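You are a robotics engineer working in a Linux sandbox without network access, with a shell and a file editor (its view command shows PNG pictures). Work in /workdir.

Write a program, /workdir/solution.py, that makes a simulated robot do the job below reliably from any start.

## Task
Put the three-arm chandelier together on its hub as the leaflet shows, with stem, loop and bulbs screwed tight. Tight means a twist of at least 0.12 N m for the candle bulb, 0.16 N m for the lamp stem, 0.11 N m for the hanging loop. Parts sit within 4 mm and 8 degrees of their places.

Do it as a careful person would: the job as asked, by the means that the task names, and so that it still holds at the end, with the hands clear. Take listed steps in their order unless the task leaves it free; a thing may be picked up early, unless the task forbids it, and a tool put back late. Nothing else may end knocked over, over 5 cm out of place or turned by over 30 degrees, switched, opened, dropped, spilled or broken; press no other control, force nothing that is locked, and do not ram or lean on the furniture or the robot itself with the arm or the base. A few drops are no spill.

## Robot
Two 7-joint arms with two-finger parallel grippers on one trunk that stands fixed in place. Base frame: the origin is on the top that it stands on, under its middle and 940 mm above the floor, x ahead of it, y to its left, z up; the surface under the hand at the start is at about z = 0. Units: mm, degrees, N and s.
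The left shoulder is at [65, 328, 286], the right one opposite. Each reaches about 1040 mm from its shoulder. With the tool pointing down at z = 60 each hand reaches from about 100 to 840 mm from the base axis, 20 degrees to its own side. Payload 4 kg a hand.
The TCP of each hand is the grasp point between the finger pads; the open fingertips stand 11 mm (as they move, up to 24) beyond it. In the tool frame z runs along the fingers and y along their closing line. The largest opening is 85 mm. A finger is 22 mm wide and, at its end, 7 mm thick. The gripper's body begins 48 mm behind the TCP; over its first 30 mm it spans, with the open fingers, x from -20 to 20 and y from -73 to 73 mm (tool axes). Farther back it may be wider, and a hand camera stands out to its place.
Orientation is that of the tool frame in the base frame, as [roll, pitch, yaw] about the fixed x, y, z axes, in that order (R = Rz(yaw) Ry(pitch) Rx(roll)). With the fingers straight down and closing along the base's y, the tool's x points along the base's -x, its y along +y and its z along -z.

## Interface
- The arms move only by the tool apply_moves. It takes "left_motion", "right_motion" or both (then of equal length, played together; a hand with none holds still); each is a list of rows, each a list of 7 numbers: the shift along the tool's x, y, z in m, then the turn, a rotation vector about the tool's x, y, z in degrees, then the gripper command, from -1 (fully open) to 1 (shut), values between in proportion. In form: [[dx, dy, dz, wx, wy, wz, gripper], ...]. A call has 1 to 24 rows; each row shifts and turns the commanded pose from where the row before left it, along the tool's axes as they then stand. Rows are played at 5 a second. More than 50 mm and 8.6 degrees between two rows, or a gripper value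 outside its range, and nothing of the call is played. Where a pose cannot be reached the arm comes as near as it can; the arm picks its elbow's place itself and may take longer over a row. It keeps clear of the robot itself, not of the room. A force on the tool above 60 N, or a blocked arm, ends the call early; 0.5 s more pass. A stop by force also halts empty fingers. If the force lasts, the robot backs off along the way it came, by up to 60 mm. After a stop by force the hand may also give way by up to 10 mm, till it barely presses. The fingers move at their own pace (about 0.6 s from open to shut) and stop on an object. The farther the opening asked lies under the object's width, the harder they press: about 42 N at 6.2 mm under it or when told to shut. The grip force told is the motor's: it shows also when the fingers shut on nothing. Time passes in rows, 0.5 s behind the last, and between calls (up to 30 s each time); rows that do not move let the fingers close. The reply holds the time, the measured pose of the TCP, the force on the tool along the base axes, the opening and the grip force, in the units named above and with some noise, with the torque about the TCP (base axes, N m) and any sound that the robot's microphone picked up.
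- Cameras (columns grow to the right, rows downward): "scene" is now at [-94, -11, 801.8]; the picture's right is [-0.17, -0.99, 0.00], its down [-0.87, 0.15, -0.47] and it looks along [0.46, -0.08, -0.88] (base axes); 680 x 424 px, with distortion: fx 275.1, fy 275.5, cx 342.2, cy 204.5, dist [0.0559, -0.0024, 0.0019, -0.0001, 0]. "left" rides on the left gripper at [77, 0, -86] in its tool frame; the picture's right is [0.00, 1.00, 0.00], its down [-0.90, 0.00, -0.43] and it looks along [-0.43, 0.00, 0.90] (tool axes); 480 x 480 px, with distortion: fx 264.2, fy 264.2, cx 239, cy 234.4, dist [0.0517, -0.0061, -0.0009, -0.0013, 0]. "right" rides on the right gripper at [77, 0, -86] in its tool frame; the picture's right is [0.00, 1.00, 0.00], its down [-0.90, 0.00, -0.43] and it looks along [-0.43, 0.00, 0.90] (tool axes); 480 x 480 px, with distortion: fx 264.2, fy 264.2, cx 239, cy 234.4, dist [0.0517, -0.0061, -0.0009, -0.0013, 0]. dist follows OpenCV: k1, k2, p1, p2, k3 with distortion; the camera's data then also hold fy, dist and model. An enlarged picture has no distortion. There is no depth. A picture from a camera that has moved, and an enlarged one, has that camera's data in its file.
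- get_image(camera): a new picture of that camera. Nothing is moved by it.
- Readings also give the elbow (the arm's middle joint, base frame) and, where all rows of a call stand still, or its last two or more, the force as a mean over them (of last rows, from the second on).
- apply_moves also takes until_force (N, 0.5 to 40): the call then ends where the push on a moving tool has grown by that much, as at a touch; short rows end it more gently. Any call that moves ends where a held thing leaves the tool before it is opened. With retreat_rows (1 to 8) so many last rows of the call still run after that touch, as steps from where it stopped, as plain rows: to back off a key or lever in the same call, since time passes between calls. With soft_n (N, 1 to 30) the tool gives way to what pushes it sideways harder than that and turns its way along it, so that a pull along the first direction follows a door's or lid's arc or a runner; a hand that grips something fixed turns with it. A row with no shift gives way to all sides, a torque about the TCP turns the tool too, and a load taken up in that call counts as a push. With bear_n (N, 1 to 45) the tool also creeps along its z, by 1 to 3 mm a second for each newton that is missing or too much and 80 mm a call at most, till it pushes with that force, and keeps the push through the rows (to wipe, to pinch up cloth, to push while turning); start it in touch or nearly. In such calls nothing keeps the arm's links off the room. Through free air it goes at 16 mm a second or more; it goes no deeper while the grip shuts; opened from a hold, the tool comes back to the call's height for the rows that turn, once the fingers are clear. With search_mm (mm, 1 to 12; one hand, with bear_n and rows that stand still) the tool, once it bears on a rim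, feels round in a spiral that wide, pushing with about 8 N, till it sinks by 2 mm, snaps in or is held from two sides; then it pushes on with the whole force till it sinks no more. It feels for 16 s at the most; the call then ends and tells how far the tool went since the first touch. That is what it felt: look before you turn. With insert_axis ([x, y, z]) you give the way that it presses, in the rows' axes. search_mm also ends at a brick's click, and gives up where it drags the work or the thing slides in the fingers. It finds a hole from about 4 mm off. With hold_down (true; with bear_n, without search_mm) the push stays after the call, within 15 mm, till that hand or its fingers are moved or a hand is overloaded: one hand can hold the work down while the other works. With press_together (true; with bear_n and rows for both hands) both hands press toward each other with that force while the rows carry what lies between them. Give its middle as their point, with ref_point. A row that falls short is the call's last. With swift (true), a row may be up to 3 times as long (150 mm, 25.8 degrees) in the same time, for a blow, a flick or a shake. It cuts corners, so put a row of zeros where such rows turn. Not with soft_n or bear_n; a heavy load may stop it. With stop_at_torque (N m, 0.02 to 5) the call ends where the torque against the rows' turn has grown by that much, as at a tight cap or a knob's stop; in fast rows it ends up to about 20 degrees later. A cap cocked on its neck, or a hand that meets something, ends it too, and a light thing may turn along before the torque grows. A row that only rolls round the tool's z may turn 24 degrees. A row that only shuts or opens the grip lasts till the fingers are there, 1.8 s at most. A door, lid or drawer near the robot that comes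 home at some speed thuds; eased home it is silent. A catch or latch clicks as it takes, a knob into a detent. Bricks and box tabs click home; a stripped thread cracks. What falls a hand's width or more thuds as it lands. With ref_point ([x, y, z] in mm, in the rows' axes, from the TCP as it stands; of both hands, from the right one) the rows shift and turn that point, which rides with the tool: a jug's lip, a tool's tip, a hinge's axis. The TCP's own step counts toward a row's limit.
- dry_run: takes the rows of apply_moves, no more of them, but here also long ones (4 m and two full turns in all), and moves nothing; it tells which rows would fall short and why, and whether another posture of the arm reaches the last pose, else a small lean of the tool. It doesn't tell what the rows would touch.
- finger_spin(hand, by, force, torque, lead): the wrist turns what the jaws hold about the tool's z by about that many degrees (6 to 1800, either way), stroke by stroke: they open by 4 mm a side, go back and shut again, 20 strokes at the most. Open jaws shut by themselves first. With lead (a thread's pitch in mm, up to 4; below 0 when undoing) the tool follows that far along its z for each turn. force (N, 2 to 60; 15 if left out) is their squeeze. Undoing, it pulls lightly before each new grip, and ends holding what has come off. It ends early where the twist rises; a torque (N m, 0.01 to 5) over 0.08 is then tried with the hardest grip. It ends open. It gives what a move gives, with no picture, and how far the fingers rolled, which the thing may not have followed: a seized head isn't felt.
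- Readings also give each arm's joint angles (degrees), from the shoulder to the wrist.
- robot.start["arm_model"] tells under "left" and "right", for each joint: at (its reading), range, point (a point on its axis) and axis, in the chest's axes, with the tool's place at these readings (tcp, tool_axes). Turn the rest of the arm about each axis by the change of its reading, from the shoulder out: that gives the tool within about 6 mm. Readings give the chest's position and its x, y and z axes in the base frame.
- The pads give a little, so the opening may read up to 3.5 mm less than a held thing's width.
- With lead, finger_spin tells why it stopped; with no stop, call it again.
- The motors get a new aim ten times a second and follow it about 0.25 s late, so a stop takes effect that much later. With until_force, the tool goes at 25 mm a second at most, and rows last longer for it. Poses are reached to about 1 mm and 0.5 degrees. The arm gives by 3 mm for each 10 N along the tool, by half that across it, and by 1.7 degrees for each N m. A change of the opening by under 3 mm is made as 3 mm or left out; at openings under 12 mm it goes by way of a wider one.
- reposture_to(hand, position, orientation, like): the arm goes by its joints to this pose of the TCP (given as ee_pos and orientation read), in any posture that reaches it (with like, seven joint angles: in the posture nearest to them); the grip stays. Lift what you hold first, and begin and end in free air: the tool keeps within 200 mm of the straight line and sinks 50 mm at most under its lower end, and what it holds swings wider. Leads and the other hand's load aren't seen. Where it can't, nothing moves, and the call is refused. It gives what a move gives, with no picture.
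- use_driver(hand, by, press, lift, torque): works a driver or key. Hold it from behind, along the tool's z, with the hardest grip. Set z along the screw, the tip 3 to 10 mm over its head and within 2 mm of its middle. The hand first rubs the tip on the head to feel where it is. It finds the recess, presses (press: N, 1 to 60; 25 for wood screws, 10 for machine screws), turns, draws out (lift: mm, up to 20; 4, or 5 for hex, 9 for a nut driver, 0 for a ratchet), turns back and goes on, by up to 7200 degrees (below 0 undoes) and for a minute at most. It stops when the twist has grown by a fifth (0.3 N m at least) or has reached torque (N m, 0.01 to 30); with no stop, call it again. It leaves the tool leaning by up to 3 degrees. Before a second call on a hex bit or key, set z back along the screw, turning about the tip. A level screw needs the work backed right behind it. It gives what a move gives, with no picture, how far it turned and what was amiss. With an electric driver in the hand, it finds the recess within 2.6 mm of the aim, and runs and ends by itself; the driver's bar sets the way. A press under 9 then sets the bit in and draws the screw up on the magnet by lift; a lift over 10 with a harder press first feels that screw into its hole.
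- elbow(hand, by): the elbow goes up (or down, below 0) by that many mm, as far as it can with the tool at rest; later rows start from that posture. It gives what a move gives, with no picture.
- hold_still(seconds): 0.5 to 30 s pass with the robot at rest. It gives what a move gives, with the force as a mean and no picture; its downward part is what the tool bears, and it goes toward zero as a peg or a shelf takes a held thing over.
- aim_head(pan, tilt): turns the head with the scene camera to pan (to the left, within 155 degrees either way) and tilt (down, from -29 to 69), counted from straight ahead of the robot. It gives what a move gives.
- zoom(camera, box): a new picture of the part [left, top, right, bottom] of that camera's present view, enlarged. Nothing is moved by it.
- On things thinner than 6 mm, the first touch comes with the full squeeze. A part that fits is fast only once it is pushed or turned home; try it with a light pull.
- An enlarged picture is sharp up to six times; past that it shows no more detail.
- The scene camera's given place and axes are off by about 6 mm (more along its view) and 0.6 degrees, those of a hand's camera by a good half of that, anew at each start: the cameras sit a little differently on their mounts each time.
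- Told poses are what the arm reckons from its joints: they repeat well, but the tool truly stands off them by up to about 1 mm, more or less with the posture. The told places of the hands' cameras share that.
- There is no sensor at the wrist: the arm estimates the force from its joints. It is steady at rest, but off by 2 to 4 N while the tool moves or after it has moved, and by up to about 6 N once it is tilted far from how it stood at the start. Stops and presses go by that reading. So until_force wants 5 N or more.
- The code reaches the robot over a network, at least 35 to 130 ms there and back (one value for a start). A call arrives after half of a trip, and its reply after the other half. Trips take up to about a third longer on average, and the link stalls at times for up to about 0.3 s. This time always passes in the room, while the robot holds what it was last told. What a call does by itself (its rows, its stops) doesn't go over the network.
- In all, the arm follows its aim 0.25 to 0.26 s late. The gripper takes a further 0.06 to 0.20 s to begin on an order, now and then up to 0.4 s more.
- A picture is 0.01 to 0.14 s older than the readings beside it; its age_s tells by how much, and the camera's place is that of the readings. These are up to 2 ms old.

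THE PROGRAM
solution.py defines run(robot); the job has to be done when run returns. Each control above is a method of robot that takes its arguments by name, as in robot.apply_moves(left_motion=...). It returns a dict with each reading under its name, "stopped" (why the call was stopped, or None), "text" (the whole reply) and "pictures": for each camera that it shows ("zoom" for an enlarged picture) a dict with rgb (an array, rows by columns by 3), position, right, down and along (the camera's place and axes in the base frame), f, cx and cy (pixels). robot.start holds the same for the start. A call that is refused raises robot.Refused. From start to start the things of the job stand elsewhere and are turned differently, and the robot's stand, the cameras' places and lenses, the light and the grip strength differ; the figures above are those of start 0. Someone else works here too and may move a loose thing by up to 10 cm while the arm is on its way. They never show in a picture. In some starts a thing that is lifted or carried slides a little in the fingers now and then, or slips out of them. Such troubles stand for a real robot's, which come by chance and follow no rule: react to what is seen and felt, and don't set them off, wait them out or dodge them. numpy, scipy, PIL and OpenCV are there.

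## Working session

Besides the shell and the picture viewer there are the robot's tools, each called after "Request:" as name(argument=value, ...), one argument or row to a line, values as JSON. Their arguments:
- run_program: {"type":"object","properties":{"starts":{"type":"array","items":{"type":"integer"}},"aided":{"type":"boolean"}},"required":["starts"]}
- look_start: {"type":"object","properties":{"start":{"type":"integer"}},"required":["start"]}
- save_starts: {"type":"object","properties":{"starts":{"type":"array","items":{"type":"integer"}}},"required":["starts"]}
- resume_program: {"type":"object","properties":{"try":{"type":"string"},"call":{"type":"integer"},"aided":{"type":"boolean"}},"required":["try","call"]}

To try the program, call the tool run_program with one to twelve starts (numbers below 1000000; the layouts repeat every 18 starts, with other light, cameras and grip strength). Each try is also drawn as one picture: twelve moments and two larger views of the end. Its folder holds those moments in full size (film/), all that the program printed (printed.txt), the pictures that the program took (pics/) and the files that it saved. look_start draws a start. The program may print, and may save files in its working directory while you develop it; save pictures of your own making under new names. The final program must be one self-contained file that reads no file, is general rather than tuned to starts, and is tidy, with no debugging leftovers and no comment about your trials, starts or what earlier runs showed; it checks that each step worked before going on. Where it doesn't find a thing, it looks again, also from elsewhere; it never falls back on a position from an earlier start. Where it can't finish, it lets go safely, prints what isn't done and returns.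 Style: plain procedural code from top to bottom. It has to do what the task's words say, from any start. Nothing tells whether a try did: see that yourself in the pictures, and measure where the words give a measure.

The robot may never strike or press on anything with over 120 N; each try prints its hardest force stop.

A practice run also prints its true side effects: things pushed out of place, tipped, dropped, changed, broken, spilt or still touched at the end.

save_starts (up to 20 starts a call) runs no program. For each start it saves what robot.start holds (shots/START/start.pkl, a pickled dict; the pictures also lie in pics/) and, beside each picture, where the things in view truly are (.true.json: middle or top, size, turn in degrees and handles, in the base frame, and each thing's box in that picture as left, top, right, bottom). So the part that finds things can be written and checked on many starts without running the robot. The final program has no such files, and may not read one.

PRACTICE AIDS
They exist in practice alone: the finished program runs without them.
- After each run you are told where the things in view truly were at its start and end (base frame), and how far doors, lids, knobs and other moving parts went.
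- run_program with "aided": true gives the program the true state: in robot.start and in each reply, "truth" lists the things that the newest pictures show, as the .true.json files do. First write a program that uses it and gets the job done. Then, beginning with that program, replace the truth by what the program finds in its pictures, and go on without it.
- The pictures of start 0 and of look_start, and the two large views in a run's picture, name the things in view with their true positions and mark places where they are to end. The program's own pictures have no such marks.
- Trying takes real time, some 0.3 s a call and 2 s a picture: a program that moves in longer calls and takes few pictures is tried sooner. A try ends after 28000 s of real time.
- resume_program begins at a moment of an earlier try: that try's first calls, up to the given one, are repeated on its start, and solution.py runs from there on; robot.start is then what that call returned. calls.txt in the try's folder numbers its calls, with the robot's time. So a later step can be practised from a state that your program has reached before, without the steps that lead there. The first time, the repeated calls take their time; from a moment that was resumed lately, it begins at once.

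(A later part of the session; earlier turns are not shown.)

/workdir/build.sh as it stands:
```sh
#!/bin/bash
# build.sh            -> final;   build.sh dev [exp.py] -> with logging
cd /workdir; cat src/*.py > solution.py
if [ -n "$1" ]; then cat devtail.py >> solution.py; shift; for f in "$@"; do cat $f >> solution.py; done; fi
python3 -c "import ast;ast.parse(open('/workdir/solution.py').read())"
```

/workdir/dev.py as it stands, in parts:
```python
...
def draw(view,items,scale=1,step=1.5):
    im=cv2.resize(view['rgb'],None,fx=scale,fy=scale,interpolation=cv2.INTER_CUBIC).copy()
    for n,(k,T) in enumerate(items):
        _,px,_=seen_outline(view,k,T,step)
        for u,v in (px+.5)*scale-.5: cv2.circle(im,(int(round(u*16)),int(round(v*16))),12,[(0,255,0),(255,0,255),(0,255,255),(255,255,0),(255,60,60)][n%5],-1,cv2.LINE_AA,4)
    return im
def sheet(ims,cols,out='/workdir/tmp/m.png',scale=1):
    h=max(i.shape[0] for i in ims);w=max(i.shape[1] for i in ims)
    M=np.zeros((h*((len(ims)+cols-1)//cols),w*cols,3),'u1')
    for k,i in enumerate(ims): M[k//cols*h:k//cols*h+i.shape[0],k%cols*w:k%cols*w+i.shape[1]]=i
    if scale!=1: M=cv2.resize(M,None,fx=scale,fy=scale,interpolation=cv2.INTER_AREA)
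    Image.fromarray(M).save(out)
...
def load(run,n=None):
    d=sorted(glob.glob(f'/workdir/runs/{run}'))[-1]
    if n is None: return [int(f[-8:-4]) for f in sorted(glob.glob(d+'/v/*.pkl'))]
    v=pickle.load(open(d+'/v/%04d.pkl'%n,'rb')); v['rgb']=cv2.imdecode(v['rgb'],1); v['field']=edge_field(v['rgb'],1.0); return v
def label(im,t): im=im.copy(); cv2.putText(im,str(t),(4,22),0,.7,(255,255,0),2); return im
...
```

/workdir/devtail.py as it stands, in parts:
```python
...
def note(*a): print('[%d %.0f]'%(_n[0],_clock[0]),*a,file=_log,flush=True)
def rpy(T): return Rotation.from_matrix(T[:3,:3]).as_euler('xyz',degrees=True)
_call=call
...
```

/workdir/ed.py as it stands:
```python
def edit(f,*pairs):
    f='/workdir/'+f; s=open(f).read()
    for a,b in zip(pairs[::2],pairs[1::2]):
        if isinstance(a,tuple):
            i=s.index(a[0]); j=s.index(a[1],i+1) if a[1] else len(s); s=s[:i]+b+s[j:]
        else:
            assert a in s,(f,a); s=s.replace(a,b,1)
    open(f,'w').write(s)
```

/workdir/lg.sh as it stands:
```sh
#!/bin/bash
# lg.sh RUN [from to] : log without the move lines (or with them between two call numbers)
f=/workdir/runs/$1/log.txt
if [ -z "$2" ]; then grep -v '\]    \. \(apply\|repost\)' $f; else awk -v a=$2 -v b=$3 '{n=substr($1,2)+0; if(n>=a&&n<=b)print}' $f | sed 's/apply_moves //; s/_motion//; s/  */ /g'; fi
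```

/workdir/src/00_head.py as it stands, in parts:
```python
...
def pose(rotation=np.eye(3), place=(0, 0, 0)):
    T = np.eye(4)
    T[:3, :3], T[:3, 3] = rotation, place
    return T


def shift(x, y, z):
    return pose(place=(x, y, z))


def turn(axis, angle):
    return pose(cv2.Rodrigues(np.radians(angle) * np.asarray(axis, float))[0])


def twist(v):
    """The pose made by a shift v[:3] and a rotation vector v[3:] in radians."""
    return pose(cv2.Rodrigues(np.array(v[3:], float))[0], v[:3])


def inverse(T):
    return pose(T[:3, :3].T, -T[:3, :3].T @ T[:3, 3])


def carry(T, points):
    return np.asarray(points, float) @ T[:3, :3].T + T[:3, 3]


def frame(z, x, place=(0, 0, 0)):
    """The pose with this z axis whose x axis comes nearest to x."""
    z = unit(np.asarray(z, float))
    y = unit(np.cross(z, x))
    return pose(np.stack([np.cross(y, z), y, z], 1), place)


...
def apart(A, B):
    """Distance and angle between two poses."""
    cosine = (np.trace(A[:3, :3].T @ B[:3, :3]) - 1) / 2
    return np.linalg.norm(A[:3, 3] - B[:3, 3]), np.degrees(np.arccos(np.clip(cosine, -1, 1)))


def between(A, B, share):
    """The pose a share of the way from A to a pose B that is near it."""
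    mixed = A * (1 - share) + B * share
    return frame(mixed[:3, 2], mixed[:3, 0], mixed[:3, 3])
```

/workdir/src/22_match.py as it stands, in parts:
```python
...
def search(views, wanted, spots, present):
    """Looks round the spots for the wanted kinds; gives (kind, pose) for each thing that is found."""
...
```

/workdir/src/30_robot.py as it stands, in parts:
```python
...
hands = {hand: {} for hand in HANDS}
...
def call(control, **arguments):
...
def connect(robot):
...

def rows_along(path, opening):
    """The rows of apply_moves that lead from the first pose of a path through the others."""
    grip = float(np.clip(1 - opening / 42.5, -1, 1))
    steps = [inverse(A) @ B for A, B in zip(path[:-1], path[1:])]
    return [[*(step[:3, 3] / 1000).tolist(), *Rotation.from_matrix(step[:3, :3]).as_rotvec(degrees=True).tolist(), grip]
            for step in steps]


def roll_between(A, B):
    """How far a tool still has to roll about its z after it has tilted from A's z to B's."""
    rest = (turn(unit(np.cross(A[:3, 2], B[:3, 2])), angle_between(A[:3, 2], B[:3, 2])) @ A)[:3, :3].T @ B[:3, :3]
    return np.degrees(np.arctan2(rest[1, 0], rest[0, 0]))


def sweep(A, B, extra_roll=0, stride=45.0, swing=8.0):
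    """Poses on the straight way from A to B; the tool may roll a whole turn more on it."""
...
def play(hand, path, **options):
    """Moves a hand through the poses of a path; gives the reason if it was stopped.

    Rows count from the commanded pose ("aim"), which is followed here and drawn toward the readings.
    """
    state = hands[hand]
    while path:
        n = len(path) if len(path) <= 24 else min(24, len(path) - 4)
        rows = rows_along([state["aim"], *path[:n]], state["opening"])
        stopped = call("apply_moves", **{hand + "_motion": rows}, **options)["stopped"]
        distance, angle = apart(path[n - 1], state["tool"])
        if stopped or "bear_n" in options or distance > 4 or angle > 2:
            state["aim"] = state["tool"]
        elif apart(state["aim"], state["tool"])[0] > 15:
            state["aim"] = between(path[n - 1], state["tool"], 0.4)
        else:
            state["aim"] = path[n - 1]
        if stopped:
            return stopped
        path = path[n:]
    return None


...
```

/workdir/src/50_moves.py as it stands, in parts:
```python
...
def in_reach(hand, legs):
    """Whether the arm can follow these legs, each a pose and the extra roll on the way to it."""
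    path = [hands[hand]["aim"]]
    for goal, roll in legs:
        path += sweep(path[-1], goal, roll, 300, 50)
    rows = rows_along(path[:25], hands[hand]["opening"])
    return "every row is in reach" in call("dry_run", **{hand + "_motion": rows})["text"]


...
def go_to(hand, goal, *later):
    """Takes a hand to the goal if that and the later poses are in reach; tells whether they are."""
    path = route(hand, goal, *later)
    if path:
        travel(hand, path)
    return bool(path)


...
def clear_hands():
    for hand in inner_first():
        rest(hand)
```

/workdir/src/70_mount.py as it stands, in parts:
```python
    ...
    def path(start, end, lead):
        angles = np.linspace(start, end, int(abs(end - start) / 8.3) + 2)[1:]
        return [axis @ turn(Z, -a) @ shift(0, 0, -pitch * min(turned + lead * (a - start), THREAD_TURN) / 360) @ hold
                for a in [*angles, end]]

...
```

```bash
cd /workdir && ./lg.sh 025_start4 586 604 | cut -c1-150; echo; ./lg.sh 025_start2 1356 1385 | cut -c1-150; echo;  ./lg.sh 025_start2 317 338 | cut -c1-150
```

```text
[586 700] . l {'left': 1} [356.5 -0.1 181.5] F [-0.9 3.1 -0.1] M [-0.5 -0.12 -0.09] w 30.8 g 33.9 j7 50.5 
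[587 701] . l {'left': 2} [356.6 0.1 181.5] F [-6.1 0.1 19.4] M [-0.56 0. -0.14] w 30.8 g 34.0 j7 55.0 
[588 702] . l {'left': 1} [356.4 0.2 181.4] F [-0.6 2.6 -0.7] M [-0.47 0.01 -0.12] w 42.2 g 0.0 j7 54.9 
[589 707] . l {'left': 20} [359.8 5.3 171.1] F [-4.3 -3. 10. ] M [ 0.15 -0.19 -0.04] w 42.2 g 0.1 j7 -74.0 
[590 709] . l {'left': 6} [361.2 7.6 236.6] F [-1. 0.4 -0.6] M [-0.12 -0.15 -0.08] w 42.2 g 0.1 j7 -73.5 
[590 709] TROUBLE the left arm did not arrive: it fell short
[590 709] > add_part stem cpu 72
[590 709] > pick cpu 72
[590 709] > choose_pick cpu 72
[592 713] . l {'left': 17} [379.2 519.5 400.4] F [-0.8 0.6 2.1] M [-0.19 -0.21 -0.12] w 42.2 g 0.2 j7 35.8 
[593 713] PLAN stem right cost 0.5 lean 0 slant 0 tip [ 0. 0. 46.] w 32 46 at [357. 0. 177.]
[595 717] . r {'right': 16} [ 356.7 -129.4 296.2] F [0.6 0.7 1.1] M [-0.08 -0.08 -0.08] w 47.1 g 0.0 j7 -34.1 
[599 719] . r {'right': 7} [357.2 0.1 296.5] F [ 0.5 -0.2 0.5] M [-0.14 -0.07 -0.12] w 47.1 g 0.0 j7 -49.1 
[600 719] fit look_closely 3 stem 1.16 d3.1/0.1 [356.2 2.2 161.7] err [-0.8 0.2 -1.3] tilt 0
[600 719] > choose_pick cpu 73
[601 719] PLAN stem right cost 0.5 lean 0 slant 0 tip [ 0. 0. 46.] w 32 46 at [356. 2. 175.]
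[602 721] . r {'right': 2} [355.8 2.2 294.5] F [0.2 0.5 0.7] M [-0.15 -0.17 -0.03] w 47.1 g 0.0 j7 -49.0 
[603 722] . r {'right': 4} [355.6 2.2 244.4] F [ 0.7 -0.4 0.4] M [-0.04 0.24 0.16] w 47.1 g 0.0 j7 -49.2 
[604 722] fit pick 1.5 stem 1.21 d0.5/0.0 [356.5 2.1 162.1] err [-0.5 0.1 -0.9] tilt 0

[1357 1717] fit measure 2 bulb 1.00 d0.5/0.1 arm 1.00 d1.7/0.8 cup 0.92 d1.6/0.8 sleeve 0.90 d1.6/0.8 [420.2 96.9 193.4] err [-0.8 -0.1 -0.6] tilt 1 r
[1358 1720] . l {'left': 6, 'until_force': 6} [420.1 97.1 198.7] F [ 0.3 1. -0.9] M [-0.17 0.05 -0.05] w 33.6 g 30.7 j7 -81.9 
[1361 1720] fit measure 2 bulb 1.01 d0.5/0.1 arm 0.83 d1.7/0.2 cup 0.91 d1.7/0.2 sleeve 0.85 d1.7/0.2 [420. 97.3 181.8] err [ 0. -0.7 -0.2] tilt 1 r[ 
[1362 1722] . l {'left': 3, 'until_force': 6} [420.8 97.2 197.1] F [0.1 1.7 2.1] M [-0.2 -0.36 -0.05] w 33.6 g 30.7 j7 -82.2 
[1365 1722] fit measure 2 bulb 1.02 d0.4/0.1 arm 0.89 d2.5/0.9 cup 0.92 d2.1/0.9 sleeve 0.84 d2.1/0.9 [420.8 97.6 179.8] err [-0.2 -0.4 -0.2] tilt 1 r
[1365 1722] > screw left cpu 145
[1366 1728] . l {'left': 20, 'stop_at_torque': 0.25} [421.5 97.9 195.8] F [-1.6 0.3 4.7] M [-0.07 -0.17 0.01] w 33.6 g 31.0 j7 50.0 
[1367 1730] . l {'left': 1} [421.2 97.7 196.1] F [-1.1 -0.1 0.8] M [ 0.03 -0.22 0.01] w 45.5 g 0.1 j7 49.8 
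[1368 1734] . l {'left': 20} [419.9 97.3 193.5] F [ 0.6 0.7 -0.5] M [-0.26 0.06 0.02] w 45.5 g 0.1 j7 -82.6 
[1369 1736] . l {'left': 1} [420.1 97.3 193.6] F [0.2 1.1 1. ] M [-0.19 0.01 -0.02] w 33.6 g 30.4 j7 -82.6 
[1370 1740] . l {'left': 20, 'stop_at_torque': 0.25} [422.2 98.5 192.2] F [0.4 0.9 2.3] M [ 0.07 -0.25 -0.14] w 33.6 g 30.7 j7 49.3 
[1371 1742] . l {'left': 1} [421. 98.5 191.9] F [ 0.5 1. -0.3] M [-0.06 -0.01 -0.1 ] w 45.2 g 0.0 j7 49.2 
[1372 1746] . l {'left': 20} [419.8 97.6 191.6] F [1.4 0.9 0.4] M [-0.04 0.24 -0.03] w 45.5 g 0.1 j7 -83.0 
[1373 1747] . l {'left': 1} [419.9 97.3 191.7] F [1.7 0.7 0.4] M [-0.03 0.36 0.02] w 33.6 g 30.9 j7 -83.0 
[1374 1752] . l {'left': 20, 'stop_at_torque': 0.25} [421.4 98.7 190.6] F [0.4 0.2 2.2] M [ 0.02 -0.13 0.04] w 33.6 g 30.7 j7 49.5 
[1375 1753] . l {'left': 1} [421.1 98.5 189.8] F [1. 0.4 0.4] M [ 0.03 0.06 -0.03] w 45.2 g 0.1 j7 49.6 
[1376 1758] . l {'left': 20} [419.3 97.8 189.6] F [0.5 1.3 1.3] M [-0.01 0.17 -0.06] w 45.2 g 0.0 j7 -83.2 
[1377 1759] . l {'left': 1} [419.5 97.9 189.6] F [0.3 1. 0.7] M [-0.04 0.15 -0.06] w 33.6 g 30.9 j7 -83.1 
[1378 1764] . l {'left': 20, 'stop_at_torque': 0.25} [421.4 98.8 188.4] F [ 0.6 -0.5 -0.4] M [-0.1 -0.06 -0.19] w 33.6 g 31.0 j7 48.7 
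[1379 1765] . l {'left': 1} [421.2 99.1 188.4] F [ 0.5 0.2 -0.6] M [-0.02 0.06 -0.08] w 45.2 g 0.0 j7 48.9 
[1380 1770] . l {'left': 20} [419.4 98.1 187.5] F [ 1.1 -0.1 -0.8] M [-0.05 0.21 -0.21] w 45.2 g 0.1 j7 -82.1 
[1381 1771] . l {'left': 1} [419.7 98. 187.8] F [1.2 0.2 0.1] M [-0.09 0.34 -0.12] w 33.6 g 30.8 j7 -82.1 
[1382 1778] . l {'left': 20, 'stop_at_torque': 0.25} [421.5 97. 187.7] F [-0.9 -2.2 -4.7] M [-0.12 -0.02 -0.03] w 33.6 g 30.9 j7 48.8 
[1383 1780] . l {'left': 1} [421.4 97.1 187.8] F [0.8 0.9 0.5] M [-0.15 -0.06 -0.27] w 45.2 g 0.1 j7 49.0 
[1384 1782] . l {'left': 6} [420.6 97.1 259.7] F [0.9 2.3 1.4] M [-0.4 0.08 -0.31] w 45.2 g 0.2 j7 50.9 

[317 394] fit measure 2 arm 1.17 d0.5/0.6 hub 0.91 d1.5/0.3 arm 0.99 d1.5/0.3 arm 1.16 d1.5/0.3 [389.9 -60.7 146.1] err [-0.1 -0.7 -0.9] tilt 0 l[ 0.4
[318 396] . r {'right': 5} [367.2 -18.1 132.5] F [ 0.5 1.3 -0.9] M [-0.23 0.22 -0.01] w 13.9 g 31.3 j7 -106.4 
[321 396] fit measure 2 arm 1.18 d0.6/0.2 hub 0.90 d1.3/0.2 arm 0.99 d1.2/0.2 arm 1.18 d1.3/0.2 [388.6 -61.4 127.1] err [-0.4 -0.4 0.1] tilt 1 l[ 0.3 
[322 399] . r {'right': 6, 'until_force': 6} [367.4 -17.9 120.9] F [ 0.1 2.6 -0.4] M [-0.47 0.22 0.05] w 13.9 g 31.2 j7 -106.3 
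[325 399] fit measure 2 arm 1.21 d0.4/0.2 hub 0.89 d1.1/0.1 arm 0.94 d1.1/0.1 arm 1.21 d1.1/0.1 [388.9 -61.3 115.8] err [-0.1 -1.3 0.8] tilt 1 l[ 0.2 
[326 402] . r {'right': 7, 'until_force': 6} [367.3 -18.4 106.6] F [0.4 1.2 1.2] M [-0.32 0.18 0.11] w 13.9 g 30.3 j7 -106.1 stopped in row 7 (right h
[329 402] fit measure 2 arm 1.19 d0.8/0.4 hub 0.93 d1.0/0.2 arm 0.99 d1.1/0.2 arm 1.25 d1.0/0.2 [388.8 -62.3 101.9] err [-0.2 -1.3 0.9] tilt 1 l[ 0.3 
[330 403] . r {'right': 2, 'until_force': 9} [367.2 -18.4 106.5] F [-0.3 -1.4 4.7] M [-0.22 0.21 0.11] w 13.9 g 30.5 j7 -106.2 
[333 403] fit measure 2 arm 1.21 d0.6/0.3 hub 0.92 d0.8/0.2 arm 0.99 d0.8/0.2 arm 1.23 d0.8/0.2 [389. -61.9 101.7] err [ 0. -0.9 0.7] tilt 1 l[ 0.4 -0
[334 405] . r {'right': 2, 'until_force': 14} [367.2 -18.4 106.5] F [-0.5 -1.4 4.5] M [-0.21 0.17 0.12] w 13.9 g 30.9 j7 -106.2 
[337 405] fit measure 2 arm 1.21 d0.5/0.3 hub 0.91 d0.8/0.3 arm 1.02 d0.8/0.3 arm 1.22 d0.8/0.3 [389.3 -62.1 101.8] err [ 0.3 -1.1 0.8] tilt 1 l[ 0.5 
[338 409] . r {'right': 11, 'until_force': 12} [368. -17.8 152.4] F [-0.2 0.6 -2.5] M [-0.04 0.2 -0.11] w 13.9 g 30.6 j7 -106.3 
[338 409] TROUBLE the arm does not go onto its seat
[338 409] > add_part arm cpu 45
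[338 409] > mount right cpu 45
```

```bash
cd /workdir && cat > scr.py <<'E'
import re,sys,glob
import numpy as np
for run in sorted(glob.glob('/workdir/runs/'+sys.argv[1])):
    on=False; out=[]; kind=''
    for l in open(run+'/log.txt'):
        if '> add_part' in l: kind=l.split()[4]
        if '> screw' in l: on=True; out=[run[-8:]+' '+kind+' '+l.split()[0]+l.split()[4][0]]; prev=None; tot=0
        m=re.search(r'apply_moves . (\{.*?\}) \[(.*?)\] F \[(.*?)\] M \[(.*?)\] w (\S+) g (\S+) j7 (\S+)(.*)',l)
        if m:
            c=dict(p=np.array(m[2].split(),float),F=np.array(m[3].split(),float),M=np.array(m[4].split(),float),g=float(m[6]),j=float(m[7]),s='!' if m[8].strip() else '')
            if on and last['g']>5 and c['g']<5: out.append('%.2f%s/%.0f'%(last['M'][2]-c['M'][2],last['s'],last['F'][2]-c['F'][2]))
            last=c
        if on and ('fit ' in l or 'TROUBLE' in l): on=False; print(*out)
E
python3 scr.py '025*'
```

```text
5_start2 stem [693l 0.02/3 -0.14/1 0.08/0 -0.05/1 -0.02!/0 0.03/6 -0.01!/0 0.02/6 0.03/6 -0.17/-2 -0.08/0 -0.01/1 -0.15/-1 -0.08/-0 0.00/0 -0.02/0 0.08/0 0.22/-0 -0.10/1 0.51/1
5_start2 loop [825l 0.04/4 -0.15/0 0.04/1 -0.11/-0 -0.02!/1 -0.01/4 0.08/0 -0.11!/-1 -0.10/4 -0.24/1 -0.01/1 0.25/1
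5_start2 bulb [1245r -0.01/5 -0.10/4 0.13/1 0.02/0 0.07/-0 -0.06/2 0.02/-0 -0.01!/1 -0.04/-6 0.08/-6 -0.03/-4 0.00/-4 0.03/-0 0.09/1 0.16/0 0.70/-0
5_start2 bulb [1365l 0.00/4 -0.04/3 0.07/2 -0.11/0 0.24/-5
5_start2 bulb [1451l 0.15!/2 0.07/0 -0.15/5 -0.10/2 0.01/4 -0.13/3 -0.12/4 -0.04/4 0.00/0 0.00/0 0.25/1
5_start4 stem [553l 0.02/3 0.03/2 0.05/-0 -0.03/1 0.11/-0 -0.03/0 -0.01/0 0.03/8 0.04/16 -0.02/20
```

```bash
cd /workdir && ls runs/025_start4 runs/025_start4/pics | head -20; sed -n '550,560p' runs/025_start4/calls.txt | cut -c1-300; grep '^\[581 \|^\[326 ' runs/025_start4/log.txt runs/025_start2/log.txt | cut -c100-500; du -sh runs/025_start*; df -h /workdir | tail -1
```

```text
runs/025_start4:
calls.txt
film
film.png
log.txt
pics
printed.txt
solution.py
v

runs/025_start4/pics:
000_left.json
000_left.png
000_right.json
000_right.png
000_scene.json
000_scene.png
012_zoom.json
012_zoom.png
015_zoom.json
550 610.4 s apply_moves
551 610.5 s zoom
552 610.6 s zoom
553 610.7 s zoom
554 615.9 s apply_moves
555 617.8 s apply_moves
556 622.4 s apply_moves
557 623.6 s apply_moves
558 628.9 s apply_moves
559 630.9 s apply_moves
560 635.5 s apply_moves
228.7 202.8] F [ 0.1 -0.5  1. ] M [-0.03 -0.01  0.01] w 27.4 g 0.0 j7 -166.9  
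56.9  -0.1 181.6] F [-1.8  1.6  7.8] M [-0.21  0.07 -0.12] w 30.8 g 33.9 j7 42.2  
18.4 106.6] F [0.4 1.2 1.2] M [-0.32  0.18  0.11] w 13.9 g 30.3 j7 -106.1 stopped in row 7 (right hand): the force on the tool changed by as much as was asked; the commanded pose now lies on the row's line, as far along as the tool got ["stopped in row 7 (right hand): the force on the tool changed by as much as was asked; the commanded pose now lies on the row's line, as far along as the tool got"]
303M	runs/025_start2
170M	runs/025_start4
/dev/vda        252G  2.6G   79G   4% /
```

```bash
cd /workdir && cat > exp3.py <<'E'
def d6(A,B): D=B@inverse(A); return np.r_[B[:3,3]-A[:3,3],rpy(D)]
def raw(h,path,tag,**k):
    s=hands[h]; r=_call('apply_moves',**{h+'_motion':rows_along([s['aim'],*path],s['opening'])},**k); s['aim']=path[-1]; _n[0]+=1; _clock[0]=r['clock']
    note(tag,d6(s['aim'],s['tool']).round(1),'Fz',s['force'][2],'Mz',s['torque'][2],r['stopped'] or '')
def run(robot):
    connect(robot); TRUTH[0]=robot.start['truth']; clear_hands(); h='left'
    for name,off in (('offset',shift(.8,.5,0)@turn(X,.6)@turn(Y,.5)),('pure',np.eye(4))):
        G=frame(-Z,X+.4*Y,(357,2,250)); go_to(h,G); raw(h,[G],name)
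        axis=pose(place=G[:3,3]-70*Z)@off; hold=inverse(axis)@G; t=0
        P=lambda a,t: axis@turn(Z,-a)@shift(0,0,-1.5*t/360)@hold
        for k in range(4):
            raw(h,[P(a,t+a) for a in [*np.linspace(0,150,20)[1:],150]],'fwd ',**(dict(stop_at_torque=.6) if k<2 else {})); t+=150
            if k==0:
                for j in range(3): raw(h,[hands[h]['aim']]*3,'still')
            hands[h]['opening']=42; raw(h,[hands[h]['aim']],'open')
            raw(h,[P(a,t) for a in [*np.linspace(150,0,20)[1:],0]],'back')
            hands[h]['opening']=20; raw(h,[hands[h]['aim']],'shut')
E
./build.sh dev exp3.py
```

```text
(no output)
```

Request:
run_program(
  starts=[4],
  aided=true,
)

```text
start 4: the program ran to its end; ended at 128 s after 52 calls; force stops 0; side effects: none; picture: runs/026_start4/film.png
truly, at the start (base frame, mm): lamp arm middle [365.0, 170.0, 19.0], turned -169.0 degrees; drip cup middle [216.0, -141.0, 15.0], turned 174.0 degrees; candle sleeve middle [498.0, -155.0, 32.0], turned -21.0 degrees; lamp arm middle [355.0, 410.0, 10.0], turned -20.0 degrees; drip cup middle [538.0, -283.0, 14.0], turned -180.0 degrees; candle sleeve middle [158.0, -275.0, 23.0], turned 66.0 degrees; lamp arm middle [545.0, 174.0, 15.0], turned 177.0 degrees; drip cup middle [436.0, -351.0, 15.0], turned -65.0 degrees; candle sleeve middle [336.0, -103.0, 13.0], turned -4.0 degrees; hub cover middle [271.0, 119.0, 17.0], turned 10.0 degrees; candle bulb middle [278.0, -293.0, 26.0], turned -42.0 degrees; candle bulb middle [342.0, -218.0, 26.0], turned 17.0 degrees; candle bulb middle [378.0, -401.0, 17.0], turned -79.0 degrees; lamp stem middle [533.0, -212.0, 25.0], turned -42.0 degrees; hanging loop middle [335.0, -317.0, 17.0],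 turned 51.0 degrees; lamp hub middle [357.0, 2.0, 73.0], turned -92.0 degrees
truly, at the end (base frame, mm): lamp arm middle [365.0, 170.0, 19.0], turned -169.0 degrees; drip cup middle [216.0, -141.0, 15.0], turned 174.0 degrees; candle sleeve middle [498.0, -155.0, 32.0], turned -21.0 degrees; lamp arm middle [355.0, 410.0, 10.0], turned -20.0 degrees; drip cup middle [538.0, -283.0, 14.0], turned -180.0 degrees; candle sleeve middle [158.0, -275.0, 23.0], turned 66.0 degrees; lamp arm middle [545.0, 174.0, 15.0], turned 177.0 degrees; drip cup middle [436.0, -351.0, 15.0], turned -65.0 degrees; candle sleeve middle [336.0, -103.0, 13.0], turned -4.0 degrees; hub cover middle [271.0, 119.0, 17.0], turned 10.0 degrees; candle bulb middle [278.0, -293.0, 26.0], turned -42.0 degrees; candle bulb middle [342.0, -218.0, 26.0], turned 17.0 degrees; candle bulb middle [378.0, -401.0, 17.0], turned -79.0 degrees; lamp stem middle [533.0, -212.0, 25.0], turned -42.0 degrees; hanging loop middle [335.0, -317.0, 17.0], turned 51.0 degrees; lamp hub middle [357.0, 2.0, 73.0], turned -92.0 degrees
```

```bash
cd /workdir && grep -v '\]    \.' runs/026_start4/log.txt | sed 's/  */ /g'
```

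```text
[11 25] offset [-0.1 -0.1 -0.4 0.1 0.3 -0.1] Fz 2.4 Mz -0.13 
[12 30] fwd [ 0.7 0.5 0.3 -0. 0. -0. ] Fz 1.5 Mz -0.25 
[13 31] still [ 0.7 0.5 0.3 -0. 0. 0.1] Fz 1.4 Mz -0.25 
[14 32] still [ 0.7 0.5 0.3 -0. 0. 0.1] Fz 1.6 Mz -0.26 
[15 33] still [ 0.7 0.5 0.3 -0. 0. 0.1] Fz 1.5 Mz -0.24 
[16 35] open [ 0.6 0.5 0.3 -0. 0. 0.1] Fz 1.5 Mz -0.25 
[17 40] back [-0.1 0.5 0.5 -0.1 0.1 0.1] Fz 1.2 Mz -0.07 
[18 41] shut [-0.1 0.5 0.5 -0.1 0.1 0.1] Fz 1.1 Mz -0.07 
[19 46] fwd [ 0.6 0.4 1. -0. -0.1 0.2] Fz -0.3 Mz -0.05 
[20 47] open [ 0.6 0.4 1. -0. -0.1 0.2] Fz -0.2 Mz -0.05 
[21 52] back [-0.2 1.4 0.9 -0.1 0.1 -0. ] Fz 0.8 Mz -0.13 
[22 53] shut [-0.2 1.4 0.9 -0.1 0.1 -0. ] Fz 0.9 Mz -0.13 
[23 57] fwd [ 0.6 0.9 1.7 0.2 -0.3 0.1] Fz -0.1 Mz -0.2 
[24 58] open [ 0.6 0.9 1.6 0.2 -0.3 0.1] Fz -0.1 Mz -0.2 
[25 63] back [ 0.5 1.3 1.7 -0.2 -0.2 -0. ] Fz 1.6 Mz -0.09 
[26 64] shut [ 0.5 1.3 1.6 -0.2 -0.2 -0.1] Fz 1.6 Mz -0.09 
[27 69] fwd [-0.2 1.3 2. 0.1 -0.2 0.2] Fz 2.2 Mz -0.11 
[28 70] open [-0.2 1.3 2. 0.1 -0.2 0.3] Fz 2.3 Mz -0.1 
[29 75] back [-0.6 2.2 2.3 -0.1 -0.2 -0. ] Fz 1.9 Mz -0.09 
[30 76] shut [-0.6 2.2 2.2 -0.1 -0.2 -0. ] Fz 1.9 Mz -0.1 
[33 78] pure [ 0. 1.5 2.3 -0.1 -0.2 -0.1] Fz 1.4 Mz -0.05 
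[34 83] fwd [ 0.1 1.6 2.9 -0.1 -0.1 -0. ] Fz 2.8 Mz -0.12 
[35 84] still [ 0. 1.4 2.9 -0.1 -0.1 0.1] Fz 2.9 Mz -0.12 
[36 85] still [ 0. 1.4 2.9 -0.1 -0.1 0.1] Fz 2.8 Mz -0.12 
[37 86] still [ 0. 1.4 2.9 -0.1 -0.1 0.1] Fz 3.0 Mz -0.11 
[38 88] open [ 0.1 1.5 2.9 -0.1 -0.1 0.1] Fz 2.8 Mz -0.12 
[39 92] back [-0.2 1.5 3. -0.2 0. -0.1] Fz 1.2 Mz -0.15 
[40 94] shut [-0.1 1.5 3. -0.2 0. -0.1] Fz 1.1 Mz -0.15 
[41 98] fwd [ 0.1 1.8 3.3 -0.1 -0.1 0.2] Fz -0.5 Mz -0.08 
[42 99] open [ 0. 1.7 3.3 -0.1 -0.1 0.3] Fz -0.5 Mz -0.08 
[43 104] back [-0.3 2. 3.3 -0.2 -0.1 0.1] Fz 1.7 Mz -0.08 
[44 105] shut [-0.3 2. 3.3 -0.2 -0.1 -0. ] Fz 1.6 Mz -0.09 
[45 110] fwd [ 0.4 1.7 3.6 -0. -0.2 0.2] Fz 1.3 Mz -0.24 
[46 111] open [ 0.4 1.6 3.6 -0. -0.2 0.2] Fz 1.3 Mz -0.24 
[47 115] back [-0.1 1.8 4.2 -0.2 0. 0.1] Fz 0.6 Mz -0.21 
[48 116] shut [ 0. 1.9 4.2 -0.2 0. -0. ] Fz 0.7 Mz -0.22 
[49 121] fwd [-0.5 1.1 4.5 0.2 -0.3 0.1] Fz -1.0 Mz -0.08 
[50 122] open [-0.2 1.4 4.5 0.2 -0.3 0.1] Fz -0.9 Mz -0.09 
[51 127] back [-0.3 1.4 4.8 -0.3 -0.1 0.1] Fz 1.2 Mz -0.23 
[52 128] shut [-0.3 1.4 4.7 -0.3 -0.1 0.1] Fz 1.2 Mz -0.22 
```

```bash
cd /workdir && ./lg.sh 025_start2 950 962 | cut -c1-220; python3 - <<'E'
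exec(open('dev.py').read())
ims=[]
for n in (957,958,959,1363,1364,1365):
    v=load('025_start2',n); th=v['state'][1]
    ims.append(label(draw(v,[(t['kind'],t['pose']) for t in th if t['state']=='held']),n))
sheet(ims,3,scale=.7)
E
```

```text
[950 1186] fit follow_lamp 4 jig 0.96 d0.1/0.0 [357.6 2.1 27.3] 
[950 1186] fit follow_lamp 2.0 jig 0.96 d0.0/0.0 [357.6 2.1 27.3] 
[953 1186] fit follow_lamp 4 arm 1.28 d2.1/1.7 [395.2 58.8 101.6] err [ 0.2 -2.2 0.6] tilt 0 r[ 1.4 -0.2 -0.7] s[ 0.7 -0.5 3.1]
[953 1186] > bring_over left cpu 97
[955 1193] . l {'left': 23} [420.1 96.6 287.3] F [1. 1.5 0.1] M [-0.29 0.07 0.18] w 49.9 g 29.7 j7 23.1 
[956 1194] . l {'left': 4} [419.1 96.8 191.5] F [-0.8 0.5 -1. ] M [0.09 0.03 0.14] w 49.9 g 29.2 j7 23.9 
[956 1194] > insert left cpu 97
[959 1194] fit measure 2 cup 0.46 d2.1/5.1 arm 1.22 d2.1/0.6 [419.3 97.4 177.1] err [-3.7 4.4 -9.9] tilt 1 r[ 1. 1.6 -2. ] s[ 0.8 -1.9 -0.6]
[959 1194] fit measure 5 cup 0.46 d2.1/5.1 arm 1.22 d2.1/0.6 [419.3 97.4 177. ] err [ -3.7 4.4 -10. ] tilt 1 r[ 1. 1.5 -1.9] s[ 0.7 -1.9 -0.6]
[959 1194] fit measure 4 cup 0.43 d8.7/2.5 arm 1.22 d1.8/0.6 [421.4 93.6 174.2] err [ -1.6 0.6 -12.8] tilt 1 r[ 1.2 -0.4 -0.7] s[ 0.7 -0.6 -0.1]
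[959 1194] fit measure 4 cup 0.45 d3.3/8.0 arm 1.25 d2.3/0.6 [422.2 93.1 179.4] err [-0.8 0.1 -7.6] tilt 1 r[ 1.4 -0.8 -0.5] s[ 0.6 -0.2 -0.6]
[959 1194] fit measure 4 cup 0.46 d9.7/2.7 arm 1.25 d1.7/0.6 [421.5 94.4 180.9] err [-1.5 1.4 -6.1] tilt 1 r[ 1.1 -0.4 -0.8] s[ 1. -0.7 0.7]
[959 1194] fit measure 4 cup 0.42 d3.6/3.1 arm 1.19 d1.5/0.6 [421.6 90.9 176.4] err [ -1.4 -2.1 -10.6] tilt 1 r[ 1.3 0. -1.1] s[ 0.8 -0.6 0.5]
[959 1194] fit measure 4 cup 0.46 d8.0/5.3 arm 1.22 d2.0/0.6 [419.3 97.6 176.9] err [ -3.7 4.6 -10.1] tilt 1 r[ 1. 1.5 -2. ] s[ 0.7 -1.7 -0.4]
[960 1197] . l {'left': 2, 'until_force': 12} [419.3 96.7 191.8] F [-0.9 0.5 -0.9] M [0.1 0.02 0.15] w 49.9 g 29.7 j7 23.9 
[960 1197] TROUBLE the cup is not to be seen where it should be
[960 1197] > add_part cup cpu 98
[960 1197] > mount left cpu 98
[962 1202] . l {'left': 22} [358.4 292.1 353.3] F [ 2. -1.6 -0.5] M [ 0.66 0.02 -0.3 ] w 49.9 g 29.9 j7 -44.1 
```

View /workdir/tmp/m.png

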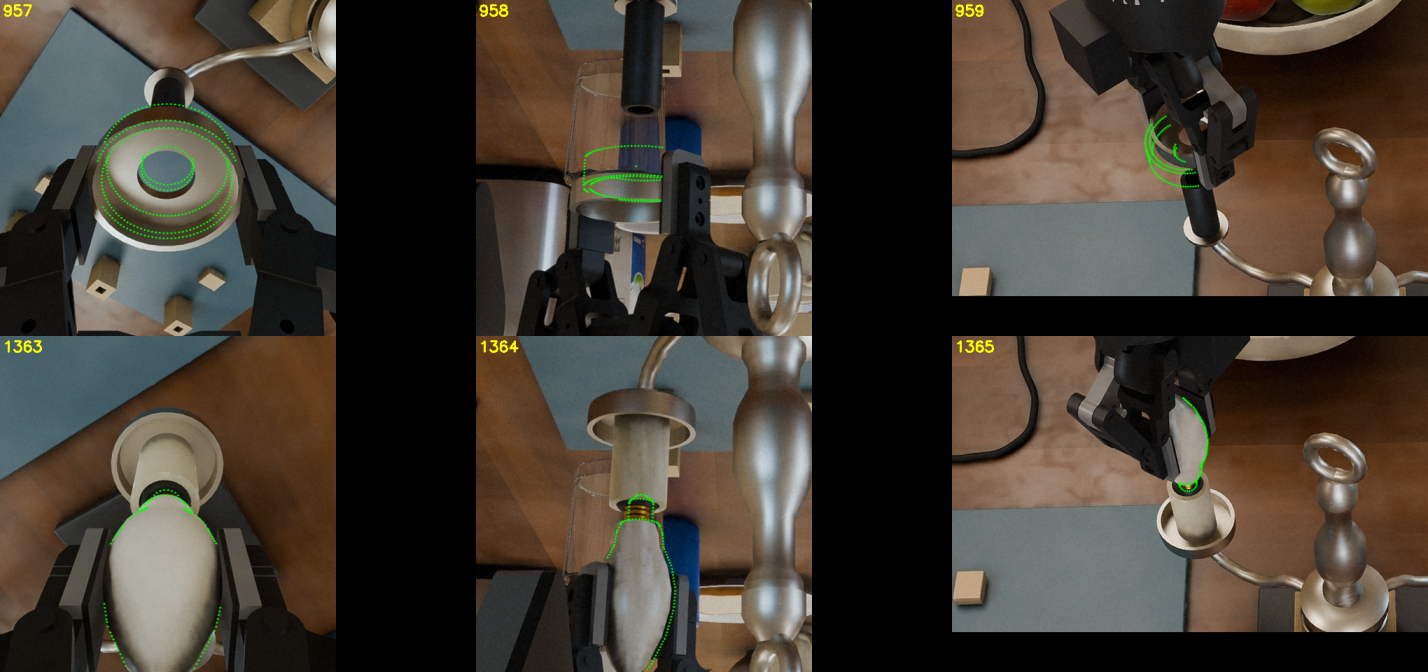

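```bash
cd /workdir && ./lg.sh 025_start2 935 947 | grep -v 'look_closely 3 [^c]' | cut -c1-200;  ./lg.sh 025_start2 972 985 | cut -c1-170; python3 - <<'E'
exec(open('dev.py').read())
for n in load('025_start2'):
  if 935<=n<=1000:
    v=pickle.load(open('runs/025_start2/v/%04d.pkl'%n,'rb')); T=v['state'][0]['left']['tool']
    print(n,[carry(inverse(T),t['centre']).round() for t in v['truth'] if 'cup' in t['name'] and np.linalg.norm(T[:3,3]-t['centre'])<50],end='; ')
E
```

```text
[935 1164] fit look_closely 3 cup 1.03 d1.6/0.7 [ 247.5 -245.3 15.3] err [-0.5 -0.3 0.3] tilt 0
[935 1164] fit look_closely 3 cup 0.79 d1.0/0.3 [ 161.1 -134.2 9.8] err [ 0.1 -0.2 -1.2] tilt 13
[935 1164] > choose_pick cpu 96
[936 1164] PLAN cup left cost 2.0 lean 0 slant 0 tip [0. 0. 2.] w 52 66 at [ 248. -245. 31.]
[937 1166] . l {'left': 2} [ 247.4 -244.4 151.8] F [ 0.6 -0.1 0.5] M [-0.17 0.08 0.06] w 66.7 g 0.1 j7 -153.2 
[938 1168] . l {'left': 4} [ 247.5 -244.3 101.7] F [-0.6 -0.9 -1.4] M [ 0. -0.01 -0.02] w 66.7 g 0.1 j7 -153.1 
[939 1168] fit pick 1.5 cup 0.93 d0.1/0.3 [ 247.4 -245.4 15.3] err [-0.6 -0.4 0.3] tilt 0
[940 1172] . l {'left': 16, 'until_force': 8} [ 247.3 -245.1 30.8] F [-0.3 1.6 1.1] M [-0.22 0.01 0.12] w 66.7 g 0.1 j7 -152.9 
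[941 1174] . l {'left': 1} [ 247.4 -245.1 31.1] F [-0.1 1.7 1.2] M [-0.23 0.02 0.11] w 50.5 g 30.3 j7 -152.9 
[942 1175] . l {'left': 5} [ 247.2 -245.1 45.9] F [ 0. 0.5 -1.1] M [ 0.02 0.01 -0.16] w 50.5 g 30.2 j7 -152.8 
[943 1177] . l {'left': 5} [ 247.4 -243.6 166.8] F [ 0.3 0.4 -1.8] M [ 0.16 -0.03 0.01] w 50.5 g 30.4 j7 -152.9 
[943 1177] > mount left cpu 96
[945 1182] . l {'left': 21} [356.5 292.2 289.6] F [ 0.5 -0.8 -0.1] M [ 0.53 -0.22 0.05] w 49.9 g 29.6 j7 -34.6 
[947 1186] . r {'right': 17} [ 357.4 -288. 289.5] F [3.6 0.9 1. ] M [-0.16 0.22 0.51] w 62.3 g 0.0 j7 -37.2 
[947 1186] > follow_lamp left cpu 96
[972 1212] . l {'left': 4} [419.6 96.4 192. ] F [ 0.4 0.7 -0.2] M [-0.13 0.02 -0.11] w 49.9 g 29.0 j7 23.9 
[972 1212] > insert left cpu 99
[975 1212] fit measure 2 cup 0.48 d2.3/5.0 arm 1.22 d2.3/0.6 [419.8 96.9 177.8] err [-3.2 3.9 -9.2] tilt 1 r[ 1. 1.6 -2.1] s[ 0.8 -1.8 -0.3]
[975 1212] fit measure 5 cup 0.95 d12.5/1.0 arm 1.26 d2.0/0.5 [423. 92.1 187. ] err [ 0. -0.9 0. ] tilt 1 r[ 1.4 -0.9 -1.5] s[ 0. -0.1 0.4]
[976 1214] . l {'left': 6} [416.7 102.1 162.3] F [ 0.5 0.5 -0.4] M [-0.1 -0.01 0.03] w 49.9 g 28.5 j7 24.8 
[979 1214] fit measure 2 cup 0.96 d0.2/0.7 arm 1.20 d1.9/0.7 [420.2 97.8 157.3] err [ 0.2 -0.2 0.3] tilt 1 r[ 1.2 -0.1 -1.1] s[-0.2 -0.4 0.3]
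[980 1217] . l {'left': 6, 'until_force': 6} [415.9 101.3 150.3] F [-0.2 1.1 1.2] M [-0.15 -0.01 0.04] w 49.9 g 29.2 j7 26.3 
[983 1217] fit measure 2 cup 0.92 d0.2/0.8 arm 1.20 d2.3/0.4 [419.4 97.3 145.3] err [-0.6 -0.7 -0.7] tilt 1 r[ 1.5 -0.9 -0.9] s[-0. -0.1 -0.1]
[984 1222] . l {'left': 18, 'until_force': 6} [417.5 101.8 103. ] F [0.6 0.3 2.5] M [0.08 0.34 0.16] w 49.9 g 29.3 j7 27.1 
935 []; 939 []; 948 [array([3., 0., 9.])]; 949 [array([3., 0., 9.])]; 950 [array([3., 0., 9.])]; 951 [array([3., 0., 9.])]; 952 [array([3., 0., 9.])]; 953 [array([3., 0., 9.])]; 957 [array([ 5., -1.,  5.])]; 958 [array([ 5., -1.,  5.])]; 959 [array([ 5., -1.,  5.])]; 964 [array([5., 1., 4.])]; 965 [array([5., 1., 4.])]; 966 [array([5., 1., 4.])]; 967 [array([5., 1., 4.])]; 968 [array([5., 1., 4.])]; 969 [array([5., 1., 4.])]; 973 [array([ 5., -1.,  5.])]; 974 [array([ 5., -1.,  5.])]; 975 [array([ 5., -1.,  5.])]; 977 [array([ 5., -0.,  5.])]; 978 [array([ 5., -0.,  5.])]; 979 [array([ 5., -0.,  5.])]; 981 [array([ 5., -1.,  4.])]; 982 [array([ 5., -1.,  4.])]; 983 [array([ 5., -1.,  4.])]; 985 [array([ 5., -0.,  5.])]; 986 [array([ 5., -0.,  5.])]; 987 [array([ 5., -0.,  5.])]; 989 [array([ 5., -0.,  4.])]; 990 [array([ 5., -0.,  4.])]; 991 [array([ 5., -0.,  4.])]; 997 []; 998 []; 999 []; 
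```

```bash
cd /workdir
python3 - <<'E'
from ed import edit
edit('src/30_robot.py',
('def rows_along','def roll_between'),'''def rows_along(path, opening):
    """The rows of apply_moves that lead from the first pose of a path through the others, and the poses they give.

    The robot takes rows to a tenth of a millimetre, so each row makes up for the rounding of those before it.
    """
    rows, poses = [], path[:1]
    for goal in path[1:]:
        step = inverse(poses[-1]) @ goal
        move, spin = step[:3, 3].round(1), Rotation.from_matrix(step[:3, :3]).as_rotvec(degrees=True).round(1)
        rows.append([*(move / 1000).tolist(), *spin.tolist(), float(np.clip(1 - opening / 42.5, -1, 1))])
        poses.append(poses[-1] @ twist(np.r_[move, np.radians(spin)]))
    return rows, poses


''',
('        rows = rows_along([state["aim"]','        if stopped:\n            return'),'''        rows, poses = rows_along([state["aim"], *path[:n]], state["opening"])
        stopped = call("apply_moves", **{hand + "_motion": rows}, **options)["stopped"]
        ends = [between(A, B, k / 10) for A, B in zip(poses, poses[1:]) for k in range(11)] if stopped else poses[-1:]
        state["aim"] = min(ends, key=lambda T: np.hypot(*apart(T, state["tool"])))
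        if max(apart(state["aim"], state["tool"])) > 8:
            state["aim"] = state["tool"]
        elif apart(poses[0], state["tool"])[0] > 40 and not options:
            state["aim"] = between(state["aim"], state["tool"], 0.3)
''')
edit('src/50_moves.py','rows = rows_along(path[:25], hands[hand]["opening"])','rows = rows_along(path[:25], hands[hand]["opening"])[0]')
edit('exp3.py',('def raw','    note(tag'),'''def raw(h,path,tag,**k):
    s=hands[h]; rows,P=rows_along([s['aim'],*path],s['opening']); r=_call('apply_moves',**{h+'_motion':rows},**k); s['aim']=P[-1]; _n[0]+=1; _clock[0]=r['clock']
    x=[l for l in r['text'].split('\\n') if not l.startswith(_STD)]
    if x: note(x)
''',",('pure',np.eye(4)))",",)")
open('exp3.py','a').write('''    G=frame(-Z,X,(600,300,380)); go_to(h,G); raw(h,[G],'near')
    raw(h,sweep(G,shift(200,0,0)@G),'far'); raw(h,[hands[h]['aim']],'still'); raw(h,sweep(hands[h]['aim'],G)+[G],'back')
''')
E
./build.sh dev exp3.py
```

```text
(no output)
```

Request:
run_program(
  starts=[4],
  aided=true,
)

```text
start 4: the program ran to its end; ended at 84 s after 36 calls; force stops 0; side effects: none; picture: runs/027_start4/film.png
truly, at the start (base frame, mm): lamp arm middle [365.0, 170.0, 19.0], turned -169.0 degrees; drip cup middle [216.0, -141.0, 15.0], turned 174.0 degrees; candle sleeve middle [498.0, -155.0, 32.0], turned -21.0 degrees; lamp arm middle [355.0, 410.0, 10.0], turned -20.0 degrees; drip cup middle [538.0, -283.0, 14.0], turned -180.0 degrees; candle sleeve middle [158.0, -275.0, 23.0], turned 66.0 degrees; lamp arm middle [545.0, 174.0, 15.0], turned 177.0 degrees; drip cup middle [436.0, -351.0, 15.0], turned -65.0 degrees; candle sleeve middle [336.0, -103.0, 13.0], turned -4.0 degrees; hub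 cover middle [271.0, 119.0, 17.0], turned 10.0 degrees; candle bulb middle [278.0, -293.0, 26.0], turned -42.0 degrees; candle bulb middle [342.0, -218.0, 26.0], turned 17.0 degrees; candle bulb middle [378.0, -401.0, 17.0], turned -79.0 degrees; lamp stem middle [533.0, -212.0, 25.0], turned -42.0 degrees; hanging loop middle [335.0, -317.0, 17.0], turned 51.0 degrees; lamp hub middle [357.0, 2.0, 73.0], turned -92.0 degrees
truly, at the end (base frame, mm): lamp arm middle [365.0, 170.0, 19.0], turned -169.0 degrees; drip cup middle [216.0, -141.0, 15.0], turned 174.0 degrees; candle sleeve middle [498.0, -155.0, 32.0], turned -21.0 degrees; lamp arm middle [355.0, 410.0, 10.0], turned -20.0 degrees; drip cup middle [538.0, -283.0, 14.0], turned -180.0 degrees; candle sleeve middle [158.0, -275.0, 23.0], turned 66.0 degrees; lamp arm middle [545.0, 174.0, 15.0], turned 177.0 degrees; drip cup middle [436.0, -351.0, 15.0], turned -65.0 degrees; candle sleeve middle [336.0, -103.0, 13.0], turned -4.0 degrees; hub cover middle [271.0, 119.0, 17.0], turned 10.0 degrees; candle bulb middle [278.0, -293.0, 26.0], turned -42.0 degrees; candle bulb middle [342.0, -218.0, 26.0], turned 17.0 degrees; candle bulb middle [378.0, -401.0, 17.0], turned -79.0 degrees; lamp stem middle [533.0, -212.0, 25.0], turned -42.0 degrees; hanging loop middle [335.0, -317.0, 17.0], turned 51.0 degrees; kettle lid middle [734.0, 484.0, 214.0], turned to -0.0 degrees (shut 0.0, open 82.0)
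truly, parts that move: kettle lid turns from 0 (shut) to 82 (open) degrees: -0 at the start, -0 to -0 on the way, -0 at the end
```

```bash
cd /workdir && grep -v '\]    \.\|open\|shut' runs/027_start4/log.txt | sed 's/  */ /g'
```

```text
[11 25] offset [0.1 0.1 0.2 0.2 0.1 0.1] Fz 2.6 Mz -0.1 
[12 30] fwd [ 0.1 -0.2 0.3 -0.1 -0.1 0.1] Fz 1.4 Mz -0.24 
[13 31] still [ 0.1 -0.1 0.2 -0.1 -0.1 0.2] Fz 1.4 Mz -0.25 
[14 32] still [ 0.1 -0.1 0.2 -0.1 -0.1 0.2] Fz 1.4 Mz -0.25 
[15 33] still [ 0.1 -0.1 0.2 -0.1 -0.1 0.2] Fz 1.4 Mz -0.24 
[17 40] back [ 0.2 0.1 0.2 -0.1 -0. -0. ] Fz 1.4 Mz -0.06 
[19 46] fwd [ 0.4 -0.1 -0.1 0.1 -0. 0.1] Fz -0.4 Mz -0.04 
[21 52] back [-0. -0.3 -0.1 -0.2 -0.1 -0.1] Fz 0.3 Mz -0.12 
[23 57] fwd [-0.3 0.2 -0.1 0.1 0.2 -0. ] Fz -0.2 Mz -0.14 
[25 63] back [-0.3 0.1 -0.5 -0.3 0.1 0.2] Fz 1.3 Mz -0.14 
[27 69] fwd [-0.2 -0.4 0.1 0. -0.1 -0.2] Fz 2.3 Mz -0.13 
[29 74] back [-0.4 0. -0.2 -0.1 -0.1 0.1] Fz 1.6 Mz -0.08 
[33 80] near [ 0.1 -0.4 -0.2 -0.1 0.2 -0. ] Fz 1.2 Mz -0.16 
[34 81] ['left hand out of reach, approached as far as the arm can: row 2 (row 2: joint 6 at its end (1 is at the shoulder); short by 7.0 mm and 0.0 degrees)']
[34 81] far [-127.1 -0. -0.9 0. -0.4 -0. ] Fz 2.4 Mz -0.13 
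[35 82] still [-127.2 -0.2 -0.8 0. -0.5 -0. ] Fz 2.4 Mz -0.14 
[36 84] back [-127.2 0. -1.9 0. -0.6 -0. ] Fz 0.8 Mz -0.21 
```

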